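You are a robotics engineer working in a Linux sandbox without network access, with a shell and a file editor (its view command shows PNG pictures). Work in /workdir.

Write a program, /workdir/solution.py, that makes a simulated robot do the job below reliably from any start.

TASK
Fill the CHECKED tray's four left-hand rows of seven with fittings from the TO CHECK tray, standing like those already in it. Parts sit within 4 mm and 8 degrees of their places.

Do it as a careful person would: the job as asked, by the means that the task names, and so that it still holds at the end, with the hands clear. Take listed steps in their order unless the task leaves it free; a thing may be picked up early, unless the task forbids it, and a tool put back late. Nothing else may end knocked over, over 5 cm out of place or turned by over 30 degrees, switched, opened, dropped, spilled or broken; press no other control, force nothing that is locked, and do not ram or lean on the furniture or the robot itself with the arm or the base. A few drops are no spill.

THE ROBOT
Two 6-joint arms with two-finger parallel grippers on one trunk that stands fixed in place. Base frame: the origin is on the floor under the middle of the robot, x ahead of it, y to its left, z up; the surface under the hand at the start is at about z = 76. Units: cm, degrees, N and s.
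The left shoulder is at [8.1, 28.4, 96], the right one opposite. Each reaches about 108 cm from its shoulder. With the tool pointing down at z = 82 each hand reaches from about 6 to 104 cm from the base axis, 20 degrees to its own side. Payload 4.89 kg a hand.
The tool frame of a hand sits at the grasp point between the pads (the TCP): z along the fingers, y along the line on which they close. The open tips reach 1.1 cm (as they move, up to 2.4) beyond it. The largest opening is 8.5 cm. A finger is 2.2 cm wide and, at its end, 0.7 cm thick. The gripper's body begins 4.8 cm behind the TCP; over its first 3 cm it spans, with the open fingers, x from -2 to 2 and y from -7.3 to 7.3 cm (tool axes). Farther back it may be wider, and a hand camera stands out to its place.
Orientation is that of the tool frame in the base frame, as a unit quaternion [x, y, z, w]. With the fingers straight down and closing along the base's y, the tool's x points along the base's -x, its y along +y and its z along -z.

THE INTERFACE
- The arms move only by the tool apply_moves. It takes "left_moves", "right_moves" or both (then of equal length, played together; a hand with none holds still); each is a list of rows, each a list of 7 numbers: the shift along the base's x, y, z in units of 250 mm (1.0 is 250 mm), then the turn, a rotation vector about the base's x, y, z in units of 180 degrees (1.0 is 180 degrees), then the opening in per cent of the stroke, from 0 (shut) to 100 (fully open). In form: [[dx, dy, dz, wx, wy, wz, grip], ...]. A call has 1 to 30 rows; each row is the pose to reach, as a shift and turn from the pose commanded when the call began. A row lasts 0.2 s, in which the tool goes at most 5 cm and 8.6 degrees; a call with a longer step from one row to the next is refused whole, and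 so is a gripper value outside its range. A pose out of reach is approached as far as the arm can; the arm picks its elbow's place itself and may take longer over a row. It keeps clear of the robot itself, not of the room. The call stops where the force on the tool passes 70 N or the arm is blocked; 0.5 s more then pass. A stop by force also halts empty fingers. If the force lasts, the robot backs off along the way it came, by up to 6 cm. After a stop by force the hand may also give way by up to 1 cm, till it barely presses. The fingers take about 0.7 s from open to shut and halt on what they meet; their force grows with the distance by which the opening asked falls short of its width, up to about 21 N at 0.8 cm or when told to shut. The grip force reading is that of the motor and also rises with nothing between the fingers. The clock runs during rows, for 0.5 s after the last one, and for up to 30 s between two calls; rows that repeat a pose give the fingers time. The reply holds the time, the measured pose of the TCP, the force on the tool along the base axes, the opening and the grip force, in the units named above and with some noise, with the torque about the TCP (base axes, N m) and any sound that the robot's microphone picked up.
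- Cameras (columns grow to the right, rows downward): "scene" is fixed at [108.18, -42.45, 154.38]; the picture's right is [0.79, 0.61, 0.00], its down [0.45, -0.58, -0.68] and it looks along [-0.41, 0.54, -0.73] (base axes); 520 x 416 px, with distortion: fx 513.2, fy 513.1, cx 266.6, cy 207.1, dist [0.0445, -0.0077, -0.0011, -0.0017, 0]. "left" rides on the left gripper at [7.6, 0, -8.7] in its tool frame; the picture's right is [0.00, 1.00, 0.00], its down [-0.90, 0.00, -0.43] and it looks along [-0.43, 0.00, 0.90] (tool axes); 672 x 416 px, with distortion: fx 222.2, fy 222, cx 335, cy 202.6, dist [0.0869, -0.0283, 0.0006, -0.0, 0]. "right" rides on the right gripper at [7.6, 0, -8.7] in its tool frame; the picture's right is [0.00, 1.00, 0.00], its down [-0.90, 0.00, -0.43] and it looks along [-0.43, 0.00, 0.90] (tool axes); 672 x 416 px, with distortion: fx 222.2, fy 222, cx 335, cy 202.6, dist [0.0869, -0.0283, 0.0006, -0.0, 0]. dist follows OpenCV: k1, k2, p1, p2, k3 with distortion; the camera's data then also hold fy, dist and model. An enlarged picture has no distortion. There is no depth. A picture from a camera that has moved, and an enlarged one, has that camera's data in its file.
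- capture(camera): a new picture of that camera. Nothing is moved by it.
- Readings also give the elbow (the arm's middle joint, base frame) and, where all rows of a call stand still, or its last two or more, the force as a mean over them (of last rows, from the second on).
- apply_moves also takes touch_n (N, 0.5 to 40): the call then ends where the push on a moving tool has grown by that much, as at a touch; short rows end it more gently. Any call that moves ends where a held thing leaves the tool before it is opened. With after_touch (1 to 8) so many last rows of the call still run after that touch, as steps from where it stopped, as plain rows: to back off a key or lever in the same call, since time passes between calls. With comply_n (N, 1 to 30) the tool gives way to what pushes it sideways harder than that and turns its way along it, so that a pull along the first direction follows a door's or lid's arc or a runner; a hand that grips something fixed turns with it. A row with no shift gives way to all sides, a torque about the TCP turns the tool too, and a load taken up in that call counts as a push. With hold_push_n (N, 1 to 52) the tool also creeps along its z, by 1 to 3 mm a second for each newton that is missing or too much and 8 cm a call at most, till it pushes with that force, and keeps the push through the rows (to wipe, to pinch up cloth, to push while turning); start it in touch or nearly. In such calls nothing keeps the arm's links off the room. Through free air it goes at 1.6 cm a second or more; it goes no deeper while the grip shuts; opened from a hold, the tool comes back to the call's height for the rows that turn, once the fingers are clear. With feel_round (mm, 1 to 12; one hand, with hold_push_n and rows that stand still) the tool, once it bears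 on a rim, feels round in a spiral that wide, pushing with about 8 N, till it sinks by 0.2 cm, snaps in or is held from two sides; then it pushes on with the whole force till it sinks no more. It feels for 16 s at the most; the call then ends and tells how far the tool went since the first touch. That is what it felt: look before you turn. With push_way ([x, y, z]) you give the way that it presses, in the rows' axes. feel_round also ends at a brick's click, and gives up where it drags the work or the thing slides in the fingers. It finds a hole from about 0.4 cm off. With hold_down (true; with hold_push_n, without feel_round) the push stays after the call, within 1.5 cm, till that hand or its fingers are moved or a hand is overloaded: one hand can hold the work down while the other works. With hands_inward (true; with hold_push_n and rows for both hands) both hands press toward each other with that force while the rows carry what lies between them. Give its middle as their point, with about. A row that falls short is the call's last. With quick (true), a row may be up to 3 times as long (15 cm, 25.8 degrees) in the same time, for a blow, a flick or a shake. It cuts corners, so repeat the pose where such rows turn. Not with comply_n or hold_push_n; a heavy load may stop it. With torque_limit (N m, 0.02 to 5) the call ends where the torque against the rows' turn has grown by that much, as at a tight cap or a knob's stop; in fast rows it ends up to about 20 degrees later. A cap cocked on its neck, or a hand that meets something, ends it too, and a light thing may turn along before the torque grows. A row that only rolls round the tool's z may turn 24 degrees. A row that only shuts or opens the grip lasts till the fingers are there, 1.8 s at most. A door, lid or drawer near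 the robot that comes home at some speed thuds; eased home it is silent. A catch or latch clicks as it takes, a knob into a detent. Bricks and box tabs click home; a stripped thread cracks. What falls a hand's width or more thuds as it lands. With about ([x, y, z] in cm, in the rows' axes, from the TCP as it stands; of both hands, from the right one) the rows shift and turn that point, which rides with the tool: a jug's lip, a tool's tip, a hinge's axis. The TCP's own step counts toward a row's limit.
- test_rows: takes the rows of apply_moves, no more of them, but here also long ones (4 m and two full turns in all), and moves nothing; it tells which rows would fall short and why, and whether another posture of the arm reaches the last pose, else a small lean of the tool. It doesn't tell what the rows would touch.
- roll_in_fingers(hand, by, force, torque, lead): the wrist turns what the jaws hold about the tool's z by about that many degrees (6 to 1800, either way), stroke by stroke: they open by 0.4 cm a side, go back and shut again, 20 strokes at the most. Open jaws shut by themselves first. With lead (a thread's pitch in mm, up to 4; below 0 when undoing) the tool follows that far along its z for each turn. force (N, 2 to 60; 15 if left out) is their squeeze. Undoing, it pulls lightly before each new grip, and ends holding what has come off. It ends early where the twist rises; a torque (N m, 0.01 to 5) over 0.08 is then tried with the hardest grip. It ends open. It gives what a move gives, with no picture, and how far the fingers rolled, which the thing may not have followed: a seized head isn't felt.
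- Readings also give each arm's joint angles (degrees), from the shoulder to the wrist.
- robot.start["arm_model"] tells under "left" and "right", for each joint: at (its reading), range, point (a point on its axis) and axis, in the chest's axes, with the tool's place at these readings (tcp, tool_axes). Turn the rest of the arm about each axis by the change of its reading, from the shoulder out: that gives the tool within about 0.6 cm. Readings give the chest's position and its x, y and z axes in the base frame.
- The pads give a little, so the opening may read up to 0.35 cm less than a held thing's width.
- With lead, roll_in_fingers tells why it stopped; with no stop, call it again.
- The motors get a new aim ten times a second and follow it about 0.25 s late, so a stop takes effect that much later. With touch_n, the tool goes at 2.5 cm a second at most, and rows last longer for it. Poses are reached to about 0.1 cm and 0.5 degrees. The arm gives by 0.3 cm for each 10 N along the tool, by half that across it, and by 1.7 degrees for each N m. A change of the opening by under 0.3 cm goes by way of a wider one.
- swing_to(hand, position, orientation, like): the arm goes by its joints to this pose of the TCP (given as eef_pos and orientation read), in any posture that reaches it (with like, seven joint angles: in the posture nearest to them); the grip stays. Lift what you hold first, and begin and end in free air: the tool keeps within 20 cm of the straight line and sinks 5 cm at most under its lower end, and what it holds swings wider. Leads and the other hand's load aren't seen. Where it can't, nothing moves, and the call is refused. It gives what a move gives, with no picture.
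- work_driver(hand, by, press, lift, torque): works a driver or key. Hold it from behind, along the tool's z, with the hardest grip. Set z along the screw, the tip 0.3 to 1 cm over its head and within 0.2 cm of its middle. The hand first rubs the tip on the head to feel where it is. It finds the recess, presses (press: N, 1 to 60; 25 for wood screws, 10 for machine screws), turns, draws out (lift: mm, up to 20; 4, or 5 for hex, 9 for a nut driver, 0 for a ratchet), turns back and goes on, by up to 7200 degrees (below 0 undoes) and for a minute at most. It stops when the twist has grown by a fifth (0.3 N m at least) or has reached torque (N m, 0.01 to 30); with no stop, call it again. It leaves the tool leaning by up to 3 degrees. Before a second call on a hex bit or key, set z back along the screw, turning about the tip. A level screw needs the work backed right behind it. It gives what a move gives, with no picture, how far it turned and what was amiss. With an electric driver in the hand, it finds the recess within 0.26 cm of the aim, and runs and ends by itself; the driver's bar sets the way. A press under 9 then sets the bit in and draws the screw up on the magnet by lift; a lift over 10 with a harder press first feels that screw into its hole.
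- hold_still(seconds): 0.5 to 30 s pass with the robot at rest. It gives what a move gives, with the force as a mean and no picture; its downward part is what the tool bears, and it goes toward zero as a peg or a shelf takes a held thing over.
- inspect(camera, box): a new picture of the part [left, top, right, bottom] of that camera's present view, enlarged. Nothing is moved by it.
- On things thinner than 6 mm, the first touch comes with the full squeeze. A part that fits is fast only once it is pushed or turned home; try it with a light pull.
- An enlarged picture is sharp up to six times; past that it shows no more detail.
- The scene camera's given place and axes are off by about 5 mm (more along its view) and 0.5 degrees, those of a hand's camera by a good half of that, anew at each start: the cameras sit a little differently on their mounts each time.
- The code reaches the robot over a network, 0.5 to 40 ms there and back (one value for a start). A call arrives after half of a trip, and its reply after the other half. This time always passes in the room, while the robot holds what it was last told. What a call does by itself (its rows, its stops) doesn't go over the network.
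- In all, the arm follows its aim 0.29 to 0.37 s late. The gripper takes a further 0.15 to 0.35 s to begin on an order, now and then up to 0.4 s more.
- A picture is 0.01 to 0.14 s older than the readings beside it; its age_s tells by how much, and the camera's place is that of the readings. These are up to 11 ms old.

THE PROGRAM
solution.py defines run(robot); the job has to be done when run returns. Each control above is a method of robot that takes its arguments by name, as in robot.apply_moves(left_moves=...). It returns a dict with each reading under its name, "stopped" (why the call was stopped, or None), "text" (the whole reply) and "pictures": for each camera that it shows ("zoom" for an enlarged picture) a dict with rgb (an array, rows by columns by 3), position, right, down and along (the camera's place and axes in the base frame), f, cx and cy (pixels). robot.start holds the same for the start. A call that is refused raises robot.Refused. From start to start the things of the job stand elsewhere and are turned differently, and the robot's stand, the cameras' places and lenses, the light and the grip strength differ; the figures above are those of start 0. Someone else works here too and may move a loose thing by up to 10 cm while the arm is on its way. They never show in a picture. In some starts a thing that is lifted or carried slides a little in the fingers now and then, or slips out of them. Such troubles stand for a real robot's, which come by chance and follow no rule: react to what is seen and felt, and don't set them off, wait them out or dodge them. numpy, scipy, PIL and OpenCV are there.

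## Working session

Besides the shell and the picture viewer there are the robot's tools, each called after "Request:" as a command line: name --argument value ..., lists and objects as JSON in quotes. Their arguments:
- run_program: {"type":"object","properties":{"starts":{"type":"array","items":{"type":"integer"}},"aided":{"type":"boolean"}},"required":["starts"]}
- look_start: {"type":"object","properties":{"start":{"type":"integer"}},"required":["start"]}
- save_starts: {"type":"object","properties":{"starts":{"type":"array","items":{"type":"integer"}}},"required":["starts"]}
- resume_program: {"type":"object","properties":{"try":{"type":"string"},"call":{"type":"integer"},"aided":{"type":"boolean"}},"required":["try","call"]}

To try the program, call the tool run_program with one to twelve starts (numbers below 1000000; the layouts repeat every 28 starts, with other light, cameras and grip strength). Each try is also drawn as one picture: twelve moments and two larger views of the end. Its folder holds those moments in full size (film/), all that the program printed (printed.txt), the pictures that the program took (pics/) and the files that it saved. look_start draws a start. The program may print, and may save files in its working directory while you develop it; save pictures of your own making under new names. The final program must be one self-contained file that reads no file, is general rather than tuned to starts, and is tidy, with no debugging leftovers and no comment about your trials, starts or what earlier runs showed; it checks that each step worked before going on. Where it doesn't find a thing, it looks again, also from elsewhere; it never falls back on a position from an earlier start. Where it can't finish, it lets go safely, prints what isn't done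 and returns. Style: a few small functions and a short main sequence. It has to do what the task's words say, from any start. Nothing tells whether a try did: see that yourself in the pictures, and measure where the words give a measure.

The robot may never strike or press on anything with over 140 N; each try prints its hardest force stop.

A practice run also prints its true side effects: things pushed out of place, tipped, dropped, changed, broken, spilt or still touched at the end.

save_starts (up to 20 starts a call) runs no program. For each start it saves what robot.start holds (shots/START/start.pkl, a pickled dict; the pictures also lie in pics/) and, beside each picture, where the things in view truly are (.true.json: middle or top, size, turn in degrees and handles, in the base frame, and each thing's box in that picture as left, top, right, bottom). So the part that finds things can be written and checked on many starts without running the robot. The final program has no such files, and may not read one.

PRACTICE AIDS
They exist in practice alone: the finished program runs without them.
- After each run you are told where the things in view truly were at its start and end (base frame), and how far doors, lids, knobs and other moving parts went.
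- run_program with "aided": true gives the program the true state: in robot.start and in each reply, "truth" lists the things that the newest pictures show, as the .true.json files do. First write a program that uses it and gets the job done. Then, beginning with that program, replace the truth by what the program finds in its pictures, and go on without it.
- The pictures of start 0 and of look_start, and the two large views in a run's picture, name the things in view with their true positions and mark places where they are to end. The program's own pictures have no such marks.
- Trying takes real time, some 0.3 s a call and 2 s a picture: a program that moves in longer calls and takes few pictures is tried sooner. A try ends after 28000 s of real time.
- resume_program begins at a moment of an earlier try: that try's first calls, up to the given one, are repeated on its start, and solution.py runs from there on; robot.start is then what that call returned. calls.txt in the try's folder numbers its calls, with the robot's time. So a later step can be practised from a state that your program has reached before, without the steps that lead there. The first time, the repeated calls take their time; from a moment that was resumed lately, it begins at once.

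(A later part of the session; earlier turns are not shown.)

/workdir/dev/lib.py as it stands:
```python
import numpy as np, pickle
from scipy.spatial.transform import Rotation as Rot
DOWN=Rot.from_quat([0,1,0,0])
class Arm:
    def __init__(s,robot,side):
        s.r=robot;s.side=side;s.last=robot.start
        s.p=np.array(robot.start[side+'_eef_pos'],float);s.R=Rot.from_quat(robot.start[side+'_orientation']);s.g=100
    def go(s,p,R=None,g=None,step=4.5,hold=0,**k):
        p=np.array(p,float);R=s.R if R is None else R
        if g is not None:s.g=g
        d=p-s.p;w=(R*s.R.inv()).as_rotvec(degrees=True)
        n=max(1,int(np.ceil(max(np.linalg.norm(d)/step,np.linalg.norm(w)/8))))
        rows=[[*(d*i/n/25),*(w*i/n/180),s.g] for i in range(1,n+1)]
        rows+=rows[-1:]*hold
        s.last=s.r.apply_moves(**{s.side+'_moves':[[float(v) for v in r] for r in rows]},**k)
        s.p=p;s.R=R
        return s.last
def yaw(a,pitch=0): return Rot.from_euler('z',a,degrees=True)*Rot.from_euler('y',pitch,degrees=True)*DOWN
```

Request:
run_program --starts '[0]' --aided true

```text
start 0: the program ran to its end; ended at 18 s after 21 calls; force stops 0; side effects: none; picture: runs/004_start0/film.png
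truly, at the start (base frame, cm): brass fitting middle [98.0, 2.2, 80.7], turned 86.0 degrees; brass fitting middle [98.1, -1.5, 80.7], turned 35.0 degrees; brass fitting middle [98.1, -5.1, 80.7], turned 79.0 degrees; brass fitting middle [94.3, -5.2, 80.7], turned -77.0 degrees; brass fitting middle [76.0, 2.2, 80.7], turned -26.0 degrees; brass fitting middle [79.6, 2.3, 80.7], turned -150.0 degrees; brass fitting middle [83.3, 2.2, 80.7], turned 160.0 degrees; brass fitting middle [87.0, 2.3, 80.7], turned -28.0 degrees; brass fitting middle [90.7, 2.2, 80.7], turned -31.0 degrees; brass fitting middle [94.4, 2.2, 80.7], turned 144.0 degrees; brass fitting middle [75.9, -1.4, 80.7], turned -139.0 degrees; brass fitting middle [79.7, -1.4, 80.7], turned 159.0 degrees; brass fitting middle [83.3, -1.4, 80.7], turned -142.0 degrees; brass fitting middle [87.0, -1.5, 80.7], turned -85.0 degrees; brass fitting middle [90.6, -1.5, 80.7], turned 143.0 degrees; brass fitting middle [94.3, -1.5, 80.7], turned 144.0 degrees
truly, at the end (base frame, cm): brass fitting middle [98.0, 2.2, 80.7], turned 86.0 degrees; brass fitting middle [98.1, -1.5, 80.7], turned 35.0 degrees; brass fitting middle [98.1, -5.1, 80.7], turned 79.0 degrees; brass fitting middle [94.3, -5.2, 80.7], turned -77.0 degrees; brass fitting middle [76.0, 2.2, 80.7], turned -26.0 degrees; brass fitting middle [79.6, 2.3, 80.7], turned -150.0 degrees; brass fitting middle [83.3, 2.2, 80.7], turned 160.0 degrees; brass fitting middle [87.0, 2.3, 80.7], turned -28.0 degrees; brass fitting middle [90.7, 2.2, 80.7], turned -31.0 degrees; brass fitting middle [94.4, 2.2, 80.7], turned 144.0 degrees; brass fitting middle [75.9, -1.4, 80.7], turned -139.0 degrees; brass fitting middle [79.7, -1.4, 80.7], turned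 159.0 degrees; brass fitting middle [83.3, -1.4, 80.7], turned -142.0 degrees; brass fitting middle [87.0, -1.5, 80.7], turned -85.0 degrees; brass fitting middle [90.6, -1.5, 80.7], turned 143.0 degrees; brass fitting middle [94.3, -1.5, 80.7], turned 144.0 degrees
right_elbow: [10.83, -39.89, 138.2]
left joints allow a turn about the tool's z of: [170.0, -170.0]
chest position: [0.02, 0.02, 95.99]
chest axes: [[1.0, 0.0, 0.0], [0.0, 1.0, 0.0], [0.0, 0.0, 1.0]] dict_keys(['stopped', 'text', 'clock', 'left_eef_pos', 'left_orientation', 'left_force', 'left_torque', 'left_gripper_width', 'left_grasp_force', 'left_joint angles', 'left_elbow', 'right_eef_pos', 'right_orientation', 'right_force', 'right_torque', 'right_gripper_width', 'right_grasp_force', 'right_joint angles', 'right_elbow', "left joints allow a turn about the tool's z of", 'chest position', 'chest axes', 'truth', 'pictures']) dict_keys([])
clock: 14.7
left_eef_pos: [70.85, -5.29, 92.27]
left_orientation: [0.002, 0.969, -0.001, 0.247]
left_force: [0.5, 1.1, -0.2]
left_torque: [-0.01, 0.01, -0.01]
left_gripper_width: 2.53
left_grasp_force: 0.2
left_joint angles: [30.7, 39.3, 0.0, 80.7, 145.2, 104.0, 27.4]
left_elbow: [28.62, 27.57, 128.91]
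left hand out of reach, approached as far as the arm can: row 4 (row 4: the arm would meet the other arm; short by 1.5 cm and 4.0 degrees)
right_eef_pos: [54.04, -14.89, 105.18]
right_orientation: [0.0, 1.0, 0.0, 0.0]
right_force: [0.2, 0.1, 0.0]
right_torque: [-0.03, -0.01, 0.01]
right_gripper_width: 8.52
right_grasp_force: 0.1
right_joint angles: [15.4, 7.1, 0.0, 95.8, 103.0, 90.0, 15.4]
right_elbow: [10.83, -39.89, 138.2]
left joints allow a turn about the tool's z of: [200.0, -140.0]
chest position: [0.02, 0.02, 95.99]
chest axes: [[1.0, 0.0, 0.0], [0.0, 1.0, 0.0], [0.0, 0.0, 1.0]]
clock: 18.1
left_eef_pos: [79.21, -9.7, 93.77]
left_orientation: [-0.253, 0.954, 0.106, 0.123]
left_force: [-0.2, 0.3, -0.1]
left_torque: [0.01, 0.03, 0.02]
left_gripper_width: 2.53
left_grasp_force: 0.1
left_joint angles: [31.6, 74.1, 0.0, 2.8, 77.8, 108.6, 61.2]
left_elbow: [40.24, 19.93, 107.53]
left hand out of reach, approached as far as the arm can: row 5 (row 5: joint 3 at its end (1 is at the shoulder); short by 0.2 cm and 3.0 degrees)
right_eef_pos: [54.04, -14.89, 105.17]
right_orientation: [0.0, 1.0, 0.0, 0.0]
right_force: [0.2, 0.7, -0.3]
right_torque: [0.0, -0.01, 0.01]
right_gripper_width: 8.52
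right_grasp_force: 0.0
right_joint angles: [15.4, 7.1, 0.0, 95.8, 103.0, 90.0, 15.4]
right_elbow: [10.83, -39.89, 138.2]
left joints allow a turn about the tool's z of: [230.0, -110.0]
chest position: [0.02, 0.02, 95.99]
chest axes: [[1.0, -0.0001, 0.0], [0.0001, 1.0, 0.0], [0.0, 0.0, 1.0]]
4.35 times; it has an f, cx and cy of its own
```

```bash
cd /workdir; ls runs/004_start0 runs/004_start0/pics; cat runs/004_start0/calls.txt | cut -c1-150; python3 - <<'E'
import pickle,cv2,numpy as np
o=pickle.load(open('runs/004_start0/out.pkl','rb'))
for r in o:
    for c,p in r['pictures'].items(): print(c,p['rgb'].shape,p['f'],p['position'],len(r.get('truth',[])), list(p))
P=[list(r['pictures'].values())[0]['rgb'] for r in o]
def pad(im):
    o=np.zeros((560,680,3),np.uint8);h,w=im.shape[:2];o[:min(h,560),:min(w,680)]=im[:560,:680];return o
cv2.imwrite('view/a.png',np.vstack([np.hstack([P[0],P[1]]),np.hstack([P[3],P[5]]),np.hstack([P[6],P[8]])])[...,::-1])
cv2.imwrite('view/b.png',np.vstack([np.hstack([pad(P[2]),pad(P[4])]),np.hstack([pad(P[7]),pad(P[12])])])[...,::-1])
E
```

```text
runs/004_start0:
calls.txt
film
film.png
out.pkl
pics
printed.txt
solution.py

runs/004_start0/pics:
000_left.json
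000_left.png
000_right.json
000_right.png
000_scene.json
000_scene.png
002_left.json
002_left.png
004_left.json
004_left.png
005_zoom.json
005_zoom.png
008_left.json
008_left.png
009_zoom.json
009_zoom.png
011_left.json
011_left.png
014_left.json
014_left.png
015_zoom.json
015_zoom.png
017_left.json
017_left.png
018_zoom.json
018_zoom.png
022_left.json
022_left.png
023_zoom.json
023_zoom.png
024_zoom.json
024_zoom.png
1 2.4 s apply_moves
2 2.4 s capture
3 4.6 s apply_moves
4 4.6 s capture
5 4.6 s inspect
6 6.7 s apply_moves
7 6.7 s capture
8 6.7 s inspect
9 10.4 s apply_moves
10 10.5 s capture
11 12.0 s apply_moves
12 12.0 s capture
13 12.0 s inspect
14 14.7 s apply_moves
15 14.7 s capture
16 14.7 s inspect
17 16.5 s apply_moves
18 18.1 s apply_moves
19 18.1 s capture
20 18.1 s inspect
21 18.1 s inspect
left (416, 672, 3) 222.2 [ 77.35  29.87 108.68] 16 ['position', 'right', 'down', 'along', 'f', 'cx', 'cy', 'fy', 'dist', 'model', 'age_s', 'rgb']
left (416, 672, 3) 222.2 [ 80.35  37.72 100.82] 16 ['position', 'right', 'down', 'along', 'f', 'cx', 'cy', 'fy', 'dist', 'model', 'age_s', 'rgb']
zoom (416, 672, 3) 666.2 [ 80.35  37.72 100.82] 16 ['position', 'right', 'down', 'along', 'f', 'cx', 'cy', 'age_s', 'rgb']
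left (416, 672, 3) 222.2 [67.66 42.02 96.81] 16 ['position', 'right', 'down', 'along', 'f', 'cx', 'cy', 'fy', 'dist', 'model', 'age_s', 'rgb']
zoom (416, 672, 3) 666.2 [67.66 42.02 96.81] 16 ['position', 'right', 'down', 'along', 'f', 'cx', 'cy', 'age_s', 'rgb']
left (416, 672, 3) 222.2 [ 67.1   -4.95 108.4 ] 16 ['position', 'right', 'down', 'along', 'f', 'cx', 'cy', 'fy', 'dist', 'model', 'age_s', 'rgb']
left (416, 672, 3) 222.2 [ 74.49  -4.97 103.84] 16 ['position', 'right', 'down', 'along', 'f', 'cx', 'cy', 'fy', 'dist', 'model', 'age_s', 'rgb']
zoom (416, 672, 3) 666.2 [ 74.49  -4.97 103.84] 16 ['position', 'right', 'down', 'along', 'f', 'cx', 'cy', 'age_s', 'rgb']
left (416, 672, 3) 222.2 [60.08 -5.29 96.22] 16 ['position', 'right', 'down', 'along', 'f', 'cx', 'cy', 'fy', 'dist', 'model', 'age_s', 'rgb']
zoom (416, 672, 3) 666.2 [60.08 -5.29 96.22] 16 ['position', 'right', 'down', 'along', 'f', 'cx', 'cy', 'age_s', 'rgb']
left (416, 672, 3) 222.2 [ 71.27 -15.52  99.74] 16 ['position', 'right', 'down', 'along', 'f', 'cx', 'cy', 'fy', 'dist', 'model', 'age_s', 'rgb']
zoom (416, 672, 3) 666.2 [ 71.27 -15.52  99.74] 16 ['position', 'right', 'down', 'along', 'f', 'cx', 'cy', 'age_s', 'rgb']
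zoom (417, 520, 3) 2233.4 [108.18 -42.45 154.38] 16 ['position', 'right', 'down', 'along', 'f', 'cx', 'cy', 'age_s', 'rgb']
```

View /workdir/view/a.png

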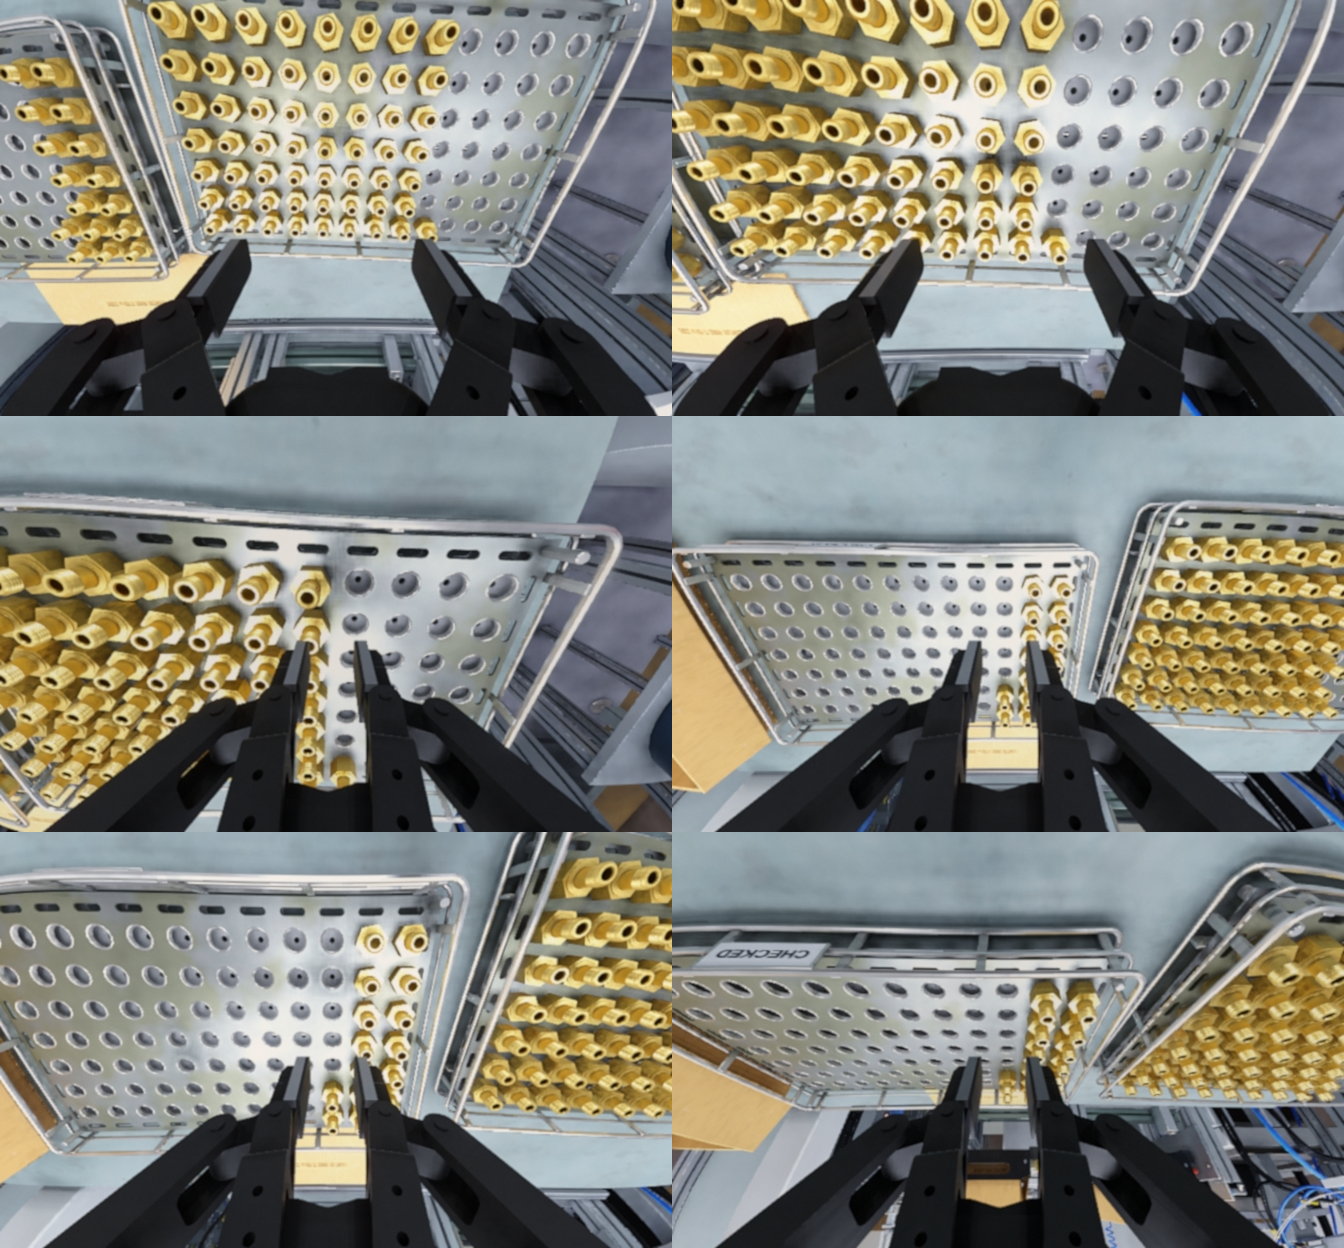

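View /workdir/view/b.png

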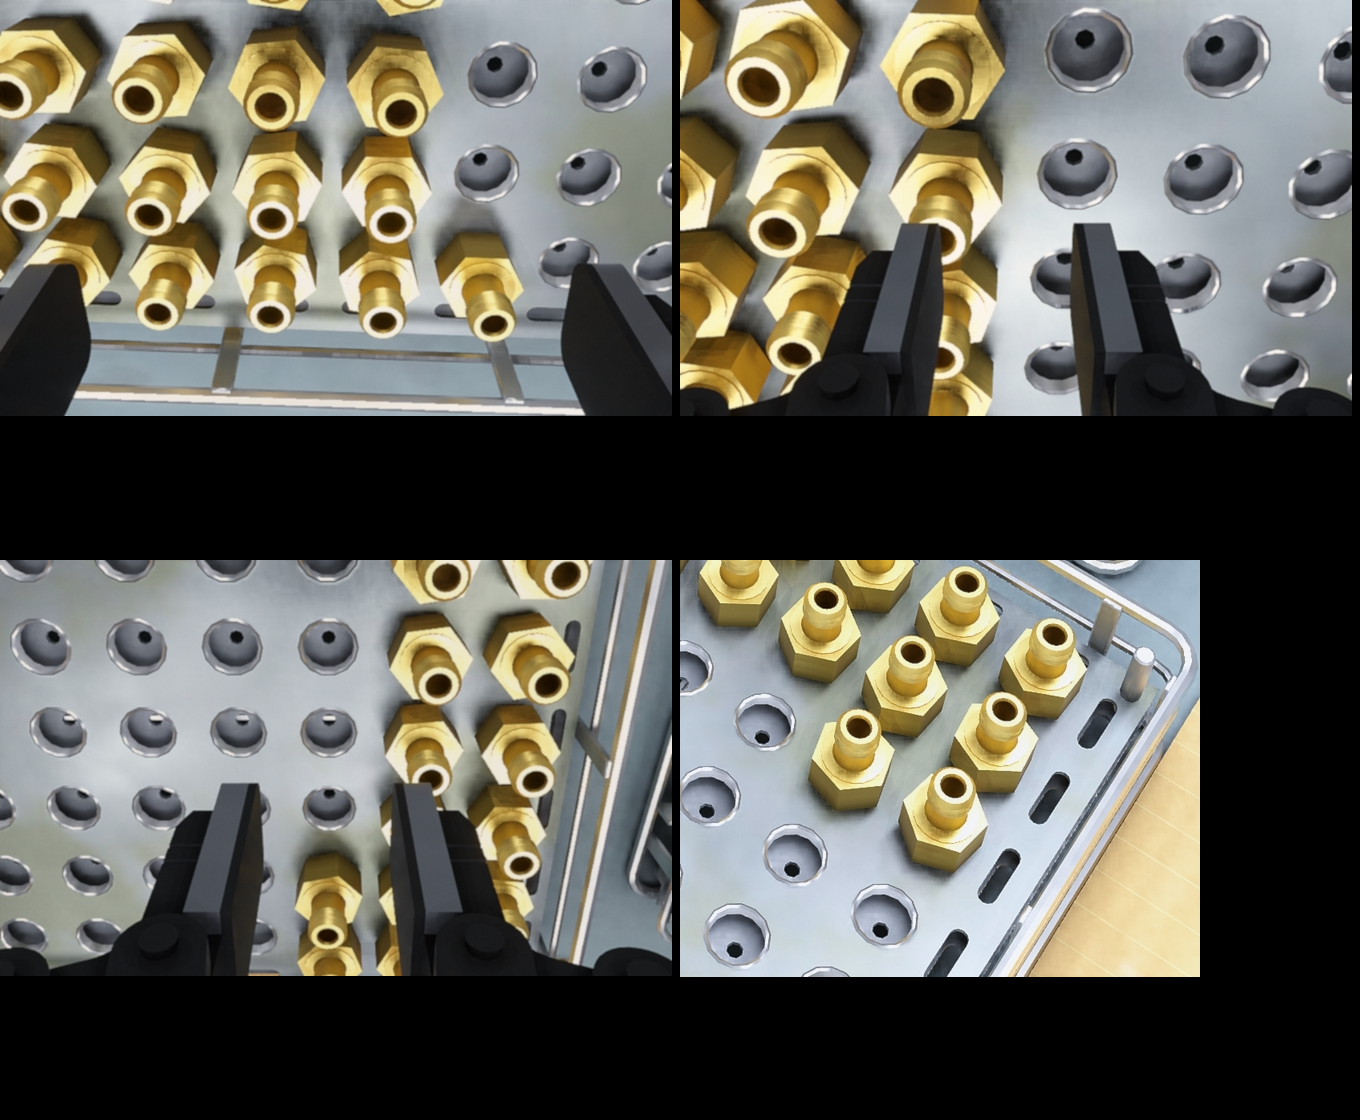

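```bash
cd /workdir; cat > dev/vis.py <<'E'
import numpy as np, cv2
def project(pic,P):
    d=np.asarray(P,float)-pic['position']
    z=np.maximum(d@pic['along'],1e-3);x=d@pic['right']/z;y=d@pic['down']/z
    k1,k2,p1,p2,k3=pic.get('dist',np.zeros(5))
    r2=x*x+y*y;bad=r2>3.2;r2=np.minimum(r2,3.2);s=1+r2*(k1+r2*(k2+r2*k3))
    u=x*s+2*p1*x*y+p2*(r2+2*x*x);v=y*s+p1*(r2+2*y*y)+2*p2*x*y
    o=np.stack([pic['f']*u+pic['cx'],pic.get('fy',pic['f'])*v+pic['cy']],-1)
    o[bad]=-1000
    return o
def ortho(pic,z,x0,x1,y0,y1,res=.1):
    X,Y=np.meshgrid(np.arange(x1,x0,-res),np.arange(y1,y0,-res),indexing='ij')
    uv=project(pic,np.stack([X,Y,np.full_like(X,z)],-1)).astype(np.float32)
    return cv2.remap(pic['rgb'],uv[...,0],uv[...,1],cv2.INTER_CUBIC)
E
python3 - <<'E'
import sys;sys.path.insert(0,'dev')
from vis import *
import pickle
o=pickle.load(open('runs/004_start0/out.pkl','rb'))
print([t['centre'] for t in o[2]['truth']])
print([t['centre'] for t in o[0]['truth']])
P=[list(r['pictures'].values())[0] for r in o]
for r in o: print(r['left_eef_pos'],r['left_orientation'])
a=ortho(P[4],83.2,68,80,34,50,.02)
b=ortho(P[4],79.6,68,80,34,50,.02)
for im in (a,b):
    for i in range(0,800,50):
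        for j in range(0,600,50): cv2.circle(im,(i,j),1,(255,0,0),-1)
cv2.imwrite('view/a.png',np.hstack([a,b])[...,::-1])
E
```

```text
[[98.0, 2.2, 80.7], [98.1, -1.5, 80.7], [98.1, -5.1, 80.7], [94.3, -5.2, 80.7], [76.0, 2.2, 80.7], [79.6, 2.3, 80.7], [83.3, 2.2, 80.7], [87.0, 2.3, 80.7], [90.7, 2.2, 80.7], [94.4, 2.2, 80.7], [75.9, -1.4, 80.7], [79.7, -1.4, 80.7], [83.3, -1.4, 80.7], [87.0, -1.5, 80.7], [90.6, -1.5, 80.7], [94.3, -1.5, 80.7]]
[[98.0, 2.2, 80.7], [98.1, -1.5, 80.7], [98.1, -5.1, 80.7], [94.3, -5.2, 80.7], [76.0, 2.2, 80.7], [79.6, 2.3, 80.7], [83.3, 2.2, 80.7], [87.0, 2.3, 80.7], [90.7, 2.2, 80.7], [94.4, 2.2, 80.7], [75.9, -1.4, 80.7], [79.7, -1.4, 80.7], [83.3, -1.4, 80.7], [87.0, -1.5, 80.7], [90.6, -1.5, 80.7], [94.3, -1.5, 80.7]]Traceback (most recent call last):
  File "<stdin>", line 8, in <module>
KeyError: 'left_eef_pos'
```

View /workdir/view/a.png

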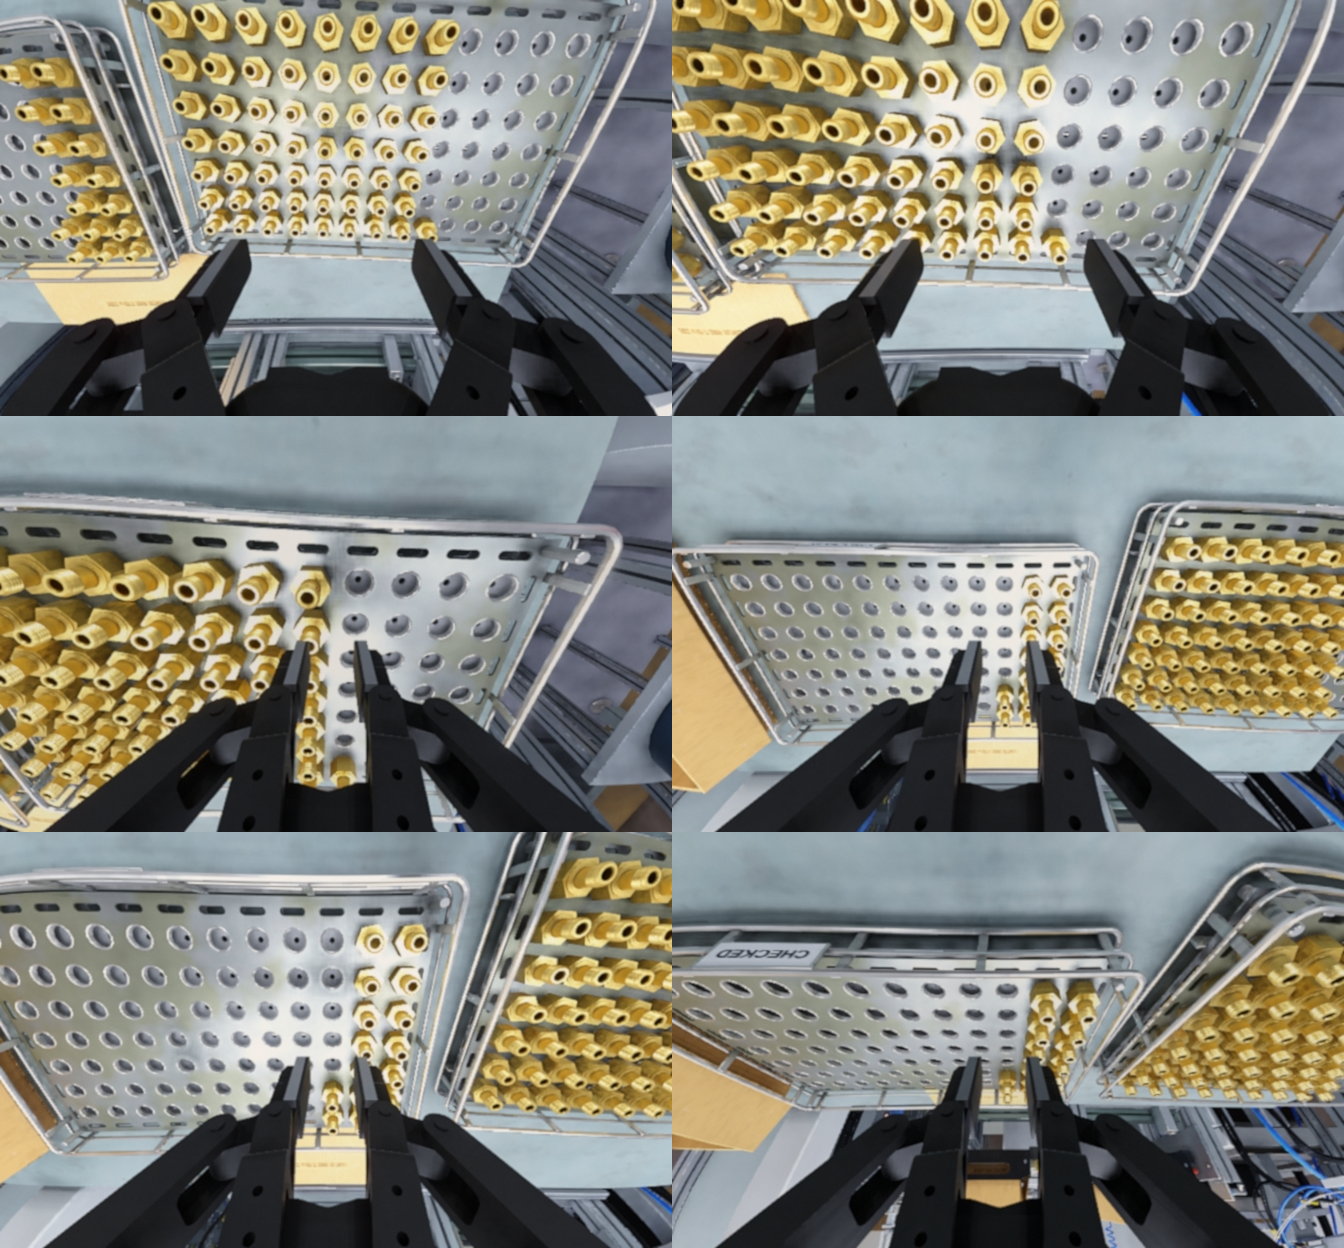

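```bash
cd /workdir; python3 - <<'E'
import sys;sys.path.insert(0,'dev')
from vis import *
import pickle
o=pickle.load(open('runs/004_start0/out.pkl','rb'))
P=[list(r['pictures'].values())[0] for r in o]
for r in o: print(r.get('left_eef_pos'),r.get('left_orientation'),len(r))
a=ortho(P[4],83.2,68,80,34,50,.025)
b=ortho(P[4],79.6,68,80,34,50,.025)
for im in (a,b):
    for i in range(0,800,40):
        for j in range(0,600,40): cv2.circle(im,(i,j),1,(255,0,0),-1)
cv2.imwrite('view/c.png',np.hstack([a,b])[...,::-1])
E
```

```text
None None 5
None None 5
None None 5
None None 5
None None 5
None None 5
None None 5
None None 5
None None 5
None None 5
None None 5
None None 5
None None 5
```

View /workdir/view/c.png

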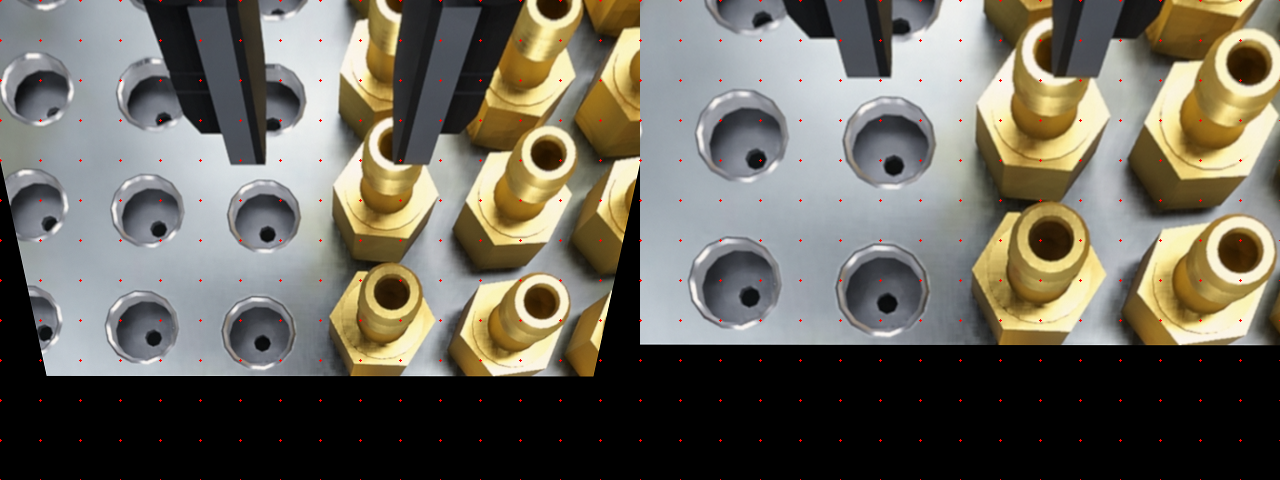

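```bash
cd /workdir; cat >> dev/vis.py <<'E'

RES=.1
def plan_view(pic,z,centre,half):
    n=np.arange(-half,half+1e-6,RES)
    X,Y=np.meshgrid(centre[0]+n,centre[1]+n,indexing='ij')
    P=np.stack([X,Y,np.full_like(X,z)],-1)
    uv=project(pic,P).astype(np.float32)
    h,w=pic['rgb'].shape[:2]
    ok=(uv[...,0]>1)&(uv[...,0]<w-2)&(uv[...,1]>1)&(uv[...,1]<h-2)
    return cv2.remap(pic['rgb'],uv[...,0],uv[...,1],cv2.INTER_CUBIC).astype(np.float32),ok,P
def disc(r,size):
    n=np.arange(-size,size+1)*RES
    return np.clip((r-np.hypot(*np.meshgrid(n,n)))/RES+.5,0,1).astype(np.float32)
def dark_disc(g,ri,ro):
    s=int(ro/RES)+1
    W=disc(ro,s);T=W-disc(ri,s);a=T.sum()/W.sum();W1=W/W.sum()
    K=(T-a*W)/W.sum()
    m=cv2.filter2D(g,-1,W1);var=cv2.filter2D(g*g,-1,W1)-m*m
    return cv2.filter2D(g,-1,K)/np.sqrt((np.maximum(var,0)+16)*a*(1-a))
def peaks(S,P,thr,sep):
    k=2*int(sep/RES)+1
    mx=cv2.dilate(S,np.ones((k,k),np.uint8))
    i,j=np.nonzero((S==mx)[1:-1,1:-1]&(S[1:-1,1:-1]>thr));i+=1;j+=1
    p=P[i,j].copy()
    for a,(di,dj) in enumerate(((1,0),(0,1))):
        l,c,r=S[i-di,j-dj],S[i,j],S[i+di,j+dj]
        p[:,a]+=RES*np.clip(.5*(l-r)/np.minimum(l-2*c+r,-1e-6),-.5,.5)
    return p,S[i,j],(i,j)
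def bores(pic,centre,half,z=83.2,thr=.5):
    im,ok,P=plan_view(pic,z,centre,half)
    S=dark_disc(im[...,0]+im[...,1],.41,.64)
    m=cv2.blur(im,(9,9));warm=(m[...,0]-m[...,2])/(m[...,0]+10)
    ok=cv2.erode(ok.astype(np.uint8),np.ones((15,15),np.uint8))>0
    S[~ok]=0
    p,s,ij=peaks(S,P,thr,1.0)
    return p,s,warm[ij],im
E
cat > dev/t1.py <<'E'
import sys;sys.path.insert(0,'dev')
from vis import *
import pickle
ims=[]
for s in (0,18,10,19,13,7):
    pic=pickle.load(open(f'shots/{s}/start.pkl','rb'))['pictures']['left']
    c=pic['position'][:2]+[20,-8]
    p,sc,w,im=bores(pic,c,25)
    im=np.clip(im,0,255).astype(np.uint8)
    for q,a,b in zip(p,sc,w):
        if b>.1: cv2.circle(im,(int(round((q[1]-c[1]+25)*10)),int(round((q[0]-c[0]+25)*10))),7,(255,0,0) if a>.65 else (0,0,255),1)
    ims.append(im)
    print(s,np.round(np.percentile(sc[w>.1],[10,30,50,70,90]),2),np.round(np.percentile(w[sc>.65],[10,30,50,70,90]),2))
cv2.imwrite('view/a.png',np.vstack([np.hstack(ims[:3]),np.hstack(ims[3:])])[...,::-1])
E
python3 dev/t1.py
```

```text
0 [0.54 0.57 0.62 0.79 0.82] [0.23 0.27 0.29 0.31 0.41]
18 [0.52 0.58 0.65 0.74 0.78] [-0.04  0.12  0.15  0.18  0.23]
10 [0.54 0.57 0.63 0.79 0.81] [0.05 0.22 0.24 0.3  0.45]
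19 [0.54 0.57 0.63 0.81 0.83] [-0.23  0.2   0.3   0.38  0.42]
13 [0.52 0.55 0.6  0.84 0.88] [0.31 0.34 0.39 0.48 0.52]
7 [0.54 0.6  0.65 0.77 0.8 ] [0.   0.22 0.27 0.36 0.56]
```

View /workdir/view/a.png

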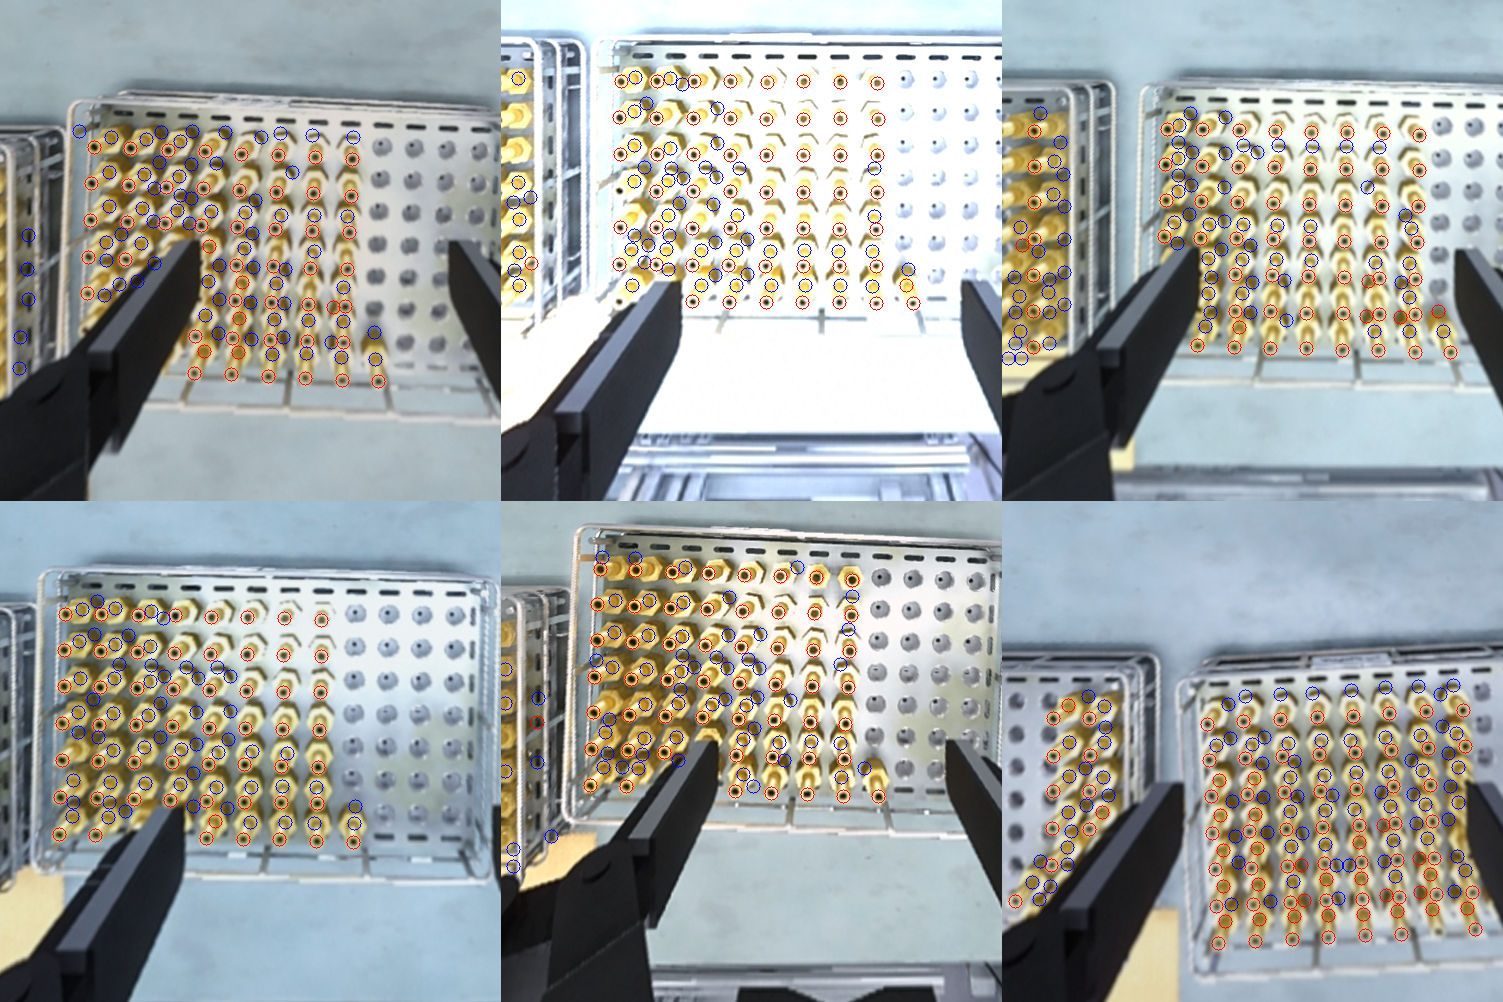

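```bash
cd /workdir; cat >> dev/vis.py <<'E'
from scipy.ndimage import map_coordinates
PITCH=3.68
def ring(pic,pts,r,n=16):
    a=np.arange(n)*2*np.pi/n
    Q=pts[:,None]+r*np.stack([np.cos(a),np.sin(a),0*a],-1)
    uv=project(pic,Q)
    return np.stack([map_coordinates(pic['rgb'][...,c].astype(np.float32),[uv[...,1],uv[...,0]],order=1) for c in range(3)],-1)
def bores2(pic,centre,half,z=83.2):
    p,s,w,im=bores(pic,centre,half,z,.55)
    o=ring(pic,p,.54)[...,:2].mean(-1);i=ring(pic,p,.15)[...,:2].mean((1,2))
    con=(o.min(1)-i)/(np.median(o,1)+5)
    return p,s,w,con
def fit_lattice(p):
    z=p[:,0]+1j*p[:,1];best=(0,)
    for a in np.radians(np.arange(-25,25.1,.5)):
        q=z*np.exp(-1j*a)/PITCH
        u,v=np.exp(2j*np.pi*q.real).sum(),np.exp(2j*np.pi*q.imag).sum()
        if abs(u)+abs(v)>best[0]:best=(abs(u)+abs(v),a,(np.angle(u)+1j*np.angle(v))/2/np.pi)
    _,a,o=best;q=z*np.exp(-1j*a)/PITCH-o;k=np.round(q);ok=abs(q-k)*PITCH<.5
    return a,o,k,ok
E
cat > dev/t2.py <<'E'
import sys;sys.path.insert(0,'dev')
from vis import *
import pickle,json
out={}
allc=[]
for s in range(28):
    d=pickle.load(open(f'shots/{s}/start.pkl','rb'));pic=d['pictures']['left']
    T=np.array([t['centre'] for c in ('scene','left','right') for t in json.load(open(f'shots/{s}/pics/000_{c}.true.json'))['things']])
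    x0,y0=T[:,0].min()+.05,T[:,1].max()-.05
    p,sc,w,con=bores2(pic,[x0+11,y0+28],24)
    g=(w>.08)&(con>.15)&(sc>.65)&(p[:,1]>y0+5)
    a,o,k,ok=fit_lattice(p[g]);k=k[ok]
    rows=[r for r in np.unique(k.real) if (k.real==r).sum()>=2];cols=[r for r in np.unique(k.imag) if (k.imag==r).sum()>=2]
    c=(min(rows)+1j*min(cols)+o)*PITCH*np.exp(1j*a)
    if len(rows)==6: c=(max(rows)-6+1j*min(cols)+o)*PITCH*np.exp(1j*a)
    src=np.array([c+(i+1j*j)*PITCH*np.exp(1j*a) for i in range(7) for j in range(8)])
    dst=np.array([x0+1j*y0+PITCH*(i-1j*j) for i in range(7) for j in (2,3) if j==3 or i<5])
    res=[]
    for b in (6+42j,6-42j):
        res+= [np.sort(abs(src-b))[11],abs(dst-b).max()]
    print(s,g.sum(),ok.sum(),len(rows),len(cols),'dst %.1f %.1f'%(x0,y0),'src %.1f %.1f rel %.1f %.1f yaw %.1f'%(c.real,c.imag,c.real-x0,c.imag-y0,np.degrees(a)),'L src/dst %.0f %.0f  R %.0f %.0f'%tuple(res),'best %.1f'%min(max(res[:2]),max(res[2:])))
    out[s]=(x0,y0,c.real,c.imag,np.degrees(a))
json.dump(out,open('dev/layouts.json','w'))
E
python3 dev/t2.py
```

```text
0 47 46 7 8 dst 76.0 2.2 src 71.4 14.4 rel -4.5 12.2 yaw -2.5 L src/dst 71 105  R 97 98 best 97.8
1 43 43 7 8 dst 71.0 7.2 src 66.5 20.1 rel -4.5 12.9 yaw -4.0 L src/dst 66 98  R 97 95 best 96.9
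2 53 51 7 8 dst 60.9 -2.8 src 58.5 9.0 rel -2.5 11.7 yaw 0.5 L src/dst 60 95  R 84 82 best 83.6
3 54 54 7 8 dst 71.0 -7.8 src 70.3 4.9 rel -0.7 12.6 yaw 1.0 L src/dst 72 106  R 89 90 best 90.1
4 51 51 7 8 dst 60.9 12.2 src 59.8 25.1 rel -1.1 12.9 yaw -0.5 L src/dst 58 87  R 96 88 best 87.2
5 52 52 7 8 dst 60.9 -2.8 src 60.9 9.6 rel -0.0 12.4 yaw -3.0 L src/dst 63 95  R 86 82 best 85.8
6 51 51 7 8 dst 66.0 -7.8 src 54.8 4.1 rel -11.2 11.9 yaw -0.5 L src/dst 59 102  R 78 85 best 85.3
7 53 53 7 8 dst 71.0 -2.8 src 71.5 8.8 rel 0.6 11.6 yaw 3.0 L src/dst 72 103  R 93 91 best 92.5
8 29 26 5 6 dst 60.9 7.2 src 70.8 19.7 rel 9.8 12.5 yaw -1.5 L src/dst 69 90  R 100 86 best 89.6
9 57 57 7 8 dst 76.0 12.2 src 66.7 24.2 rel -9.2 11.9 yaw -5.0 L src/dst 66 101  R 100 102 best 100.7
10 52 52 7 8 dst 55.9 -7.8 src 55.1 5.8 rel -0.9 13.5 yaw -1.5 L src/dst 59 94  R 79 76 best 79.0
11 52 52 7 8 dst 66.0 -2.8 src 61.3 7.3 rel -4.7 10.1 yaw 4.5 L src/dst 62 99  R 84 87 best 86.7
12 54 54 7 8 dst 66.0 7.2 src 63.3 20.0 rel -2.7 12.7 yaw -4.5 L src/dst 63 94  R 94 90 best 93.9
13 55 54 7 8 dst 71.0 2.2 src 63.7 14.4 rel -7.2 12.2 yaw -2.5 L src/dst 64 101  R 91 93 best 93.2
14 48 48 7 8 dst 71.0 -2.8 src 69.8 6.9 rel -1.1 9.7 yaw 2.5 L src/dst 71 103  R 90 91 best 91.5
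15 55 55 7 8 dst 76.0 7.2 src 70.8 20.5 rel -5.2 13.3 yaw -2.0 L src/dst 69 103  R 100 100 best 100.5
16 54 53 7 8 dst 66.0 -2.8 src 54.4 8.6 rel -11.6 11.4 yaw 5.0 L src/dst 55 99  R 80 87 best 86.7
17 53 52 7 8 dst 76.0 2.2 src 69.6 14.8 rel -6.3 12.5 yaw 1.0 L src/dst 69 105  R 96 98 best 97.8
18 55 55 7 8 dst 55.9 -7.8 src 55.9 4.3 rel -0.0 12.0 yaw -0.5 L src/dst 60 94  R 79 76 best 78.5
19 55 55 7 8 dst 66.0 7.2 src 62.0 19.1 rel -4.0 11.8 yaw -1.5 L src/dst 61 94  R 93 90 best 93.2
20 51 51 7 8 dst 60.9 12.2 src 57.9 22.9 rel -3.0 10.7 yaw 8.5 L src/dst 54 87  R 94 88 best 87.2
21 43 42 5 8 dst 71.0 12.2 src 76.9 23.5 rel 6.0 11.2 yaw 2.5 L src/dst 74 96  R 107 97 best 96.1
22 52 52 7 8 dst 71.0 2.2 src 71.0 12.9 rel 0.1 10.6 yaw 0.5 L src/dst 71 101  R 95 93 best 95.1
23 56 56 7 8 dst 71.0 2.2 src 61.2 13.6 rel -9.7 11.3 yaw 0.5 L src/dst 61 101  R 89 93 best 93.2
24 53 53 7 8 dst 55.9 -2.8 src 58.3 10.5 rel 2.4 13.2 yaw -3.5 L src/dst 60 91  R 84 77 best 84.5
25 53 53 7 8 dst 66.0 7.2 src 61.9 20.5 rel -4.0 13.2 yaw -1.0 L src/dst 60 94  R 94 90 best 93.9
26 57 57 7 8 dst 60.9 7.2 src 53.0 20.3 rel -8.0 13.1 yaw -1.0 L src/dst 52 90  R 88 86 best 87.8
27 56 56 7 8 dst 66.0 -2.8 src 60.8 8.6 rel -5.1 11.4 yaw -1.0 L src/dst 63 99  R 85 87 best 86.7
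```

```bash
cd /workdir; cat dev/lib.py > solution.py; cat >> solution.py <<'E'
def run(robot):
    L=Arm(robot,'left');a=Arm(robot,'right');out=[]
    def snap(zoom=None):
        out.append(robot.capture(camera='right')['pictures']['right'])
        if zoom: out.append(robot.inspect(camera='right',box=zoom)['pictures']['zoom'])
    def rep(r,t=''):
        e=np.array(r['right_eef_pos'])-a.p;w=(Rot.from_quat(r['right_orientation'])*a.R.inv()).as_rotvec(degrees=True)
        print(t,r['clock'],e.round(2),w.round(2),r['right_joint angles'],r['stopped'],[l for l in r['text'].split('\n') if 'reach' in l])
    def go(p,R,**k):
        rep(a.go(p,R,**k),'go')
        for i in range(3): rep(robot.hold_still(seconds=.5),'   ')
    def work(p,lean=30):
        return yaw(np.degrees(np.arctan2(p[1]+42,p[0]-6))+10-180,lean)
    L.go([45,50,110],yaw(0))
    go([75,10,105],yaw(0));snap()
    go([75,10,100],yaw(-60,10));snap()
    p=[72,14,95];go(p,work(p));snap([168,60,504,268])
    p=[72,14,88];go(p,work(p),g=30);snap([168,60,504,268])
    p=[83,-5,88];go(p,work(p));snap([168,60,504,268])
    p=[98,-8.8,88];go(p,work(p));snap([168,60,504,268])
    p=[80,-8.8,100];go(p,work(p),g=100);snap([168,60,504,268])
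    pickle.dump(out,open('out.pkl','wb'))
E
```

```text
(no output)
```

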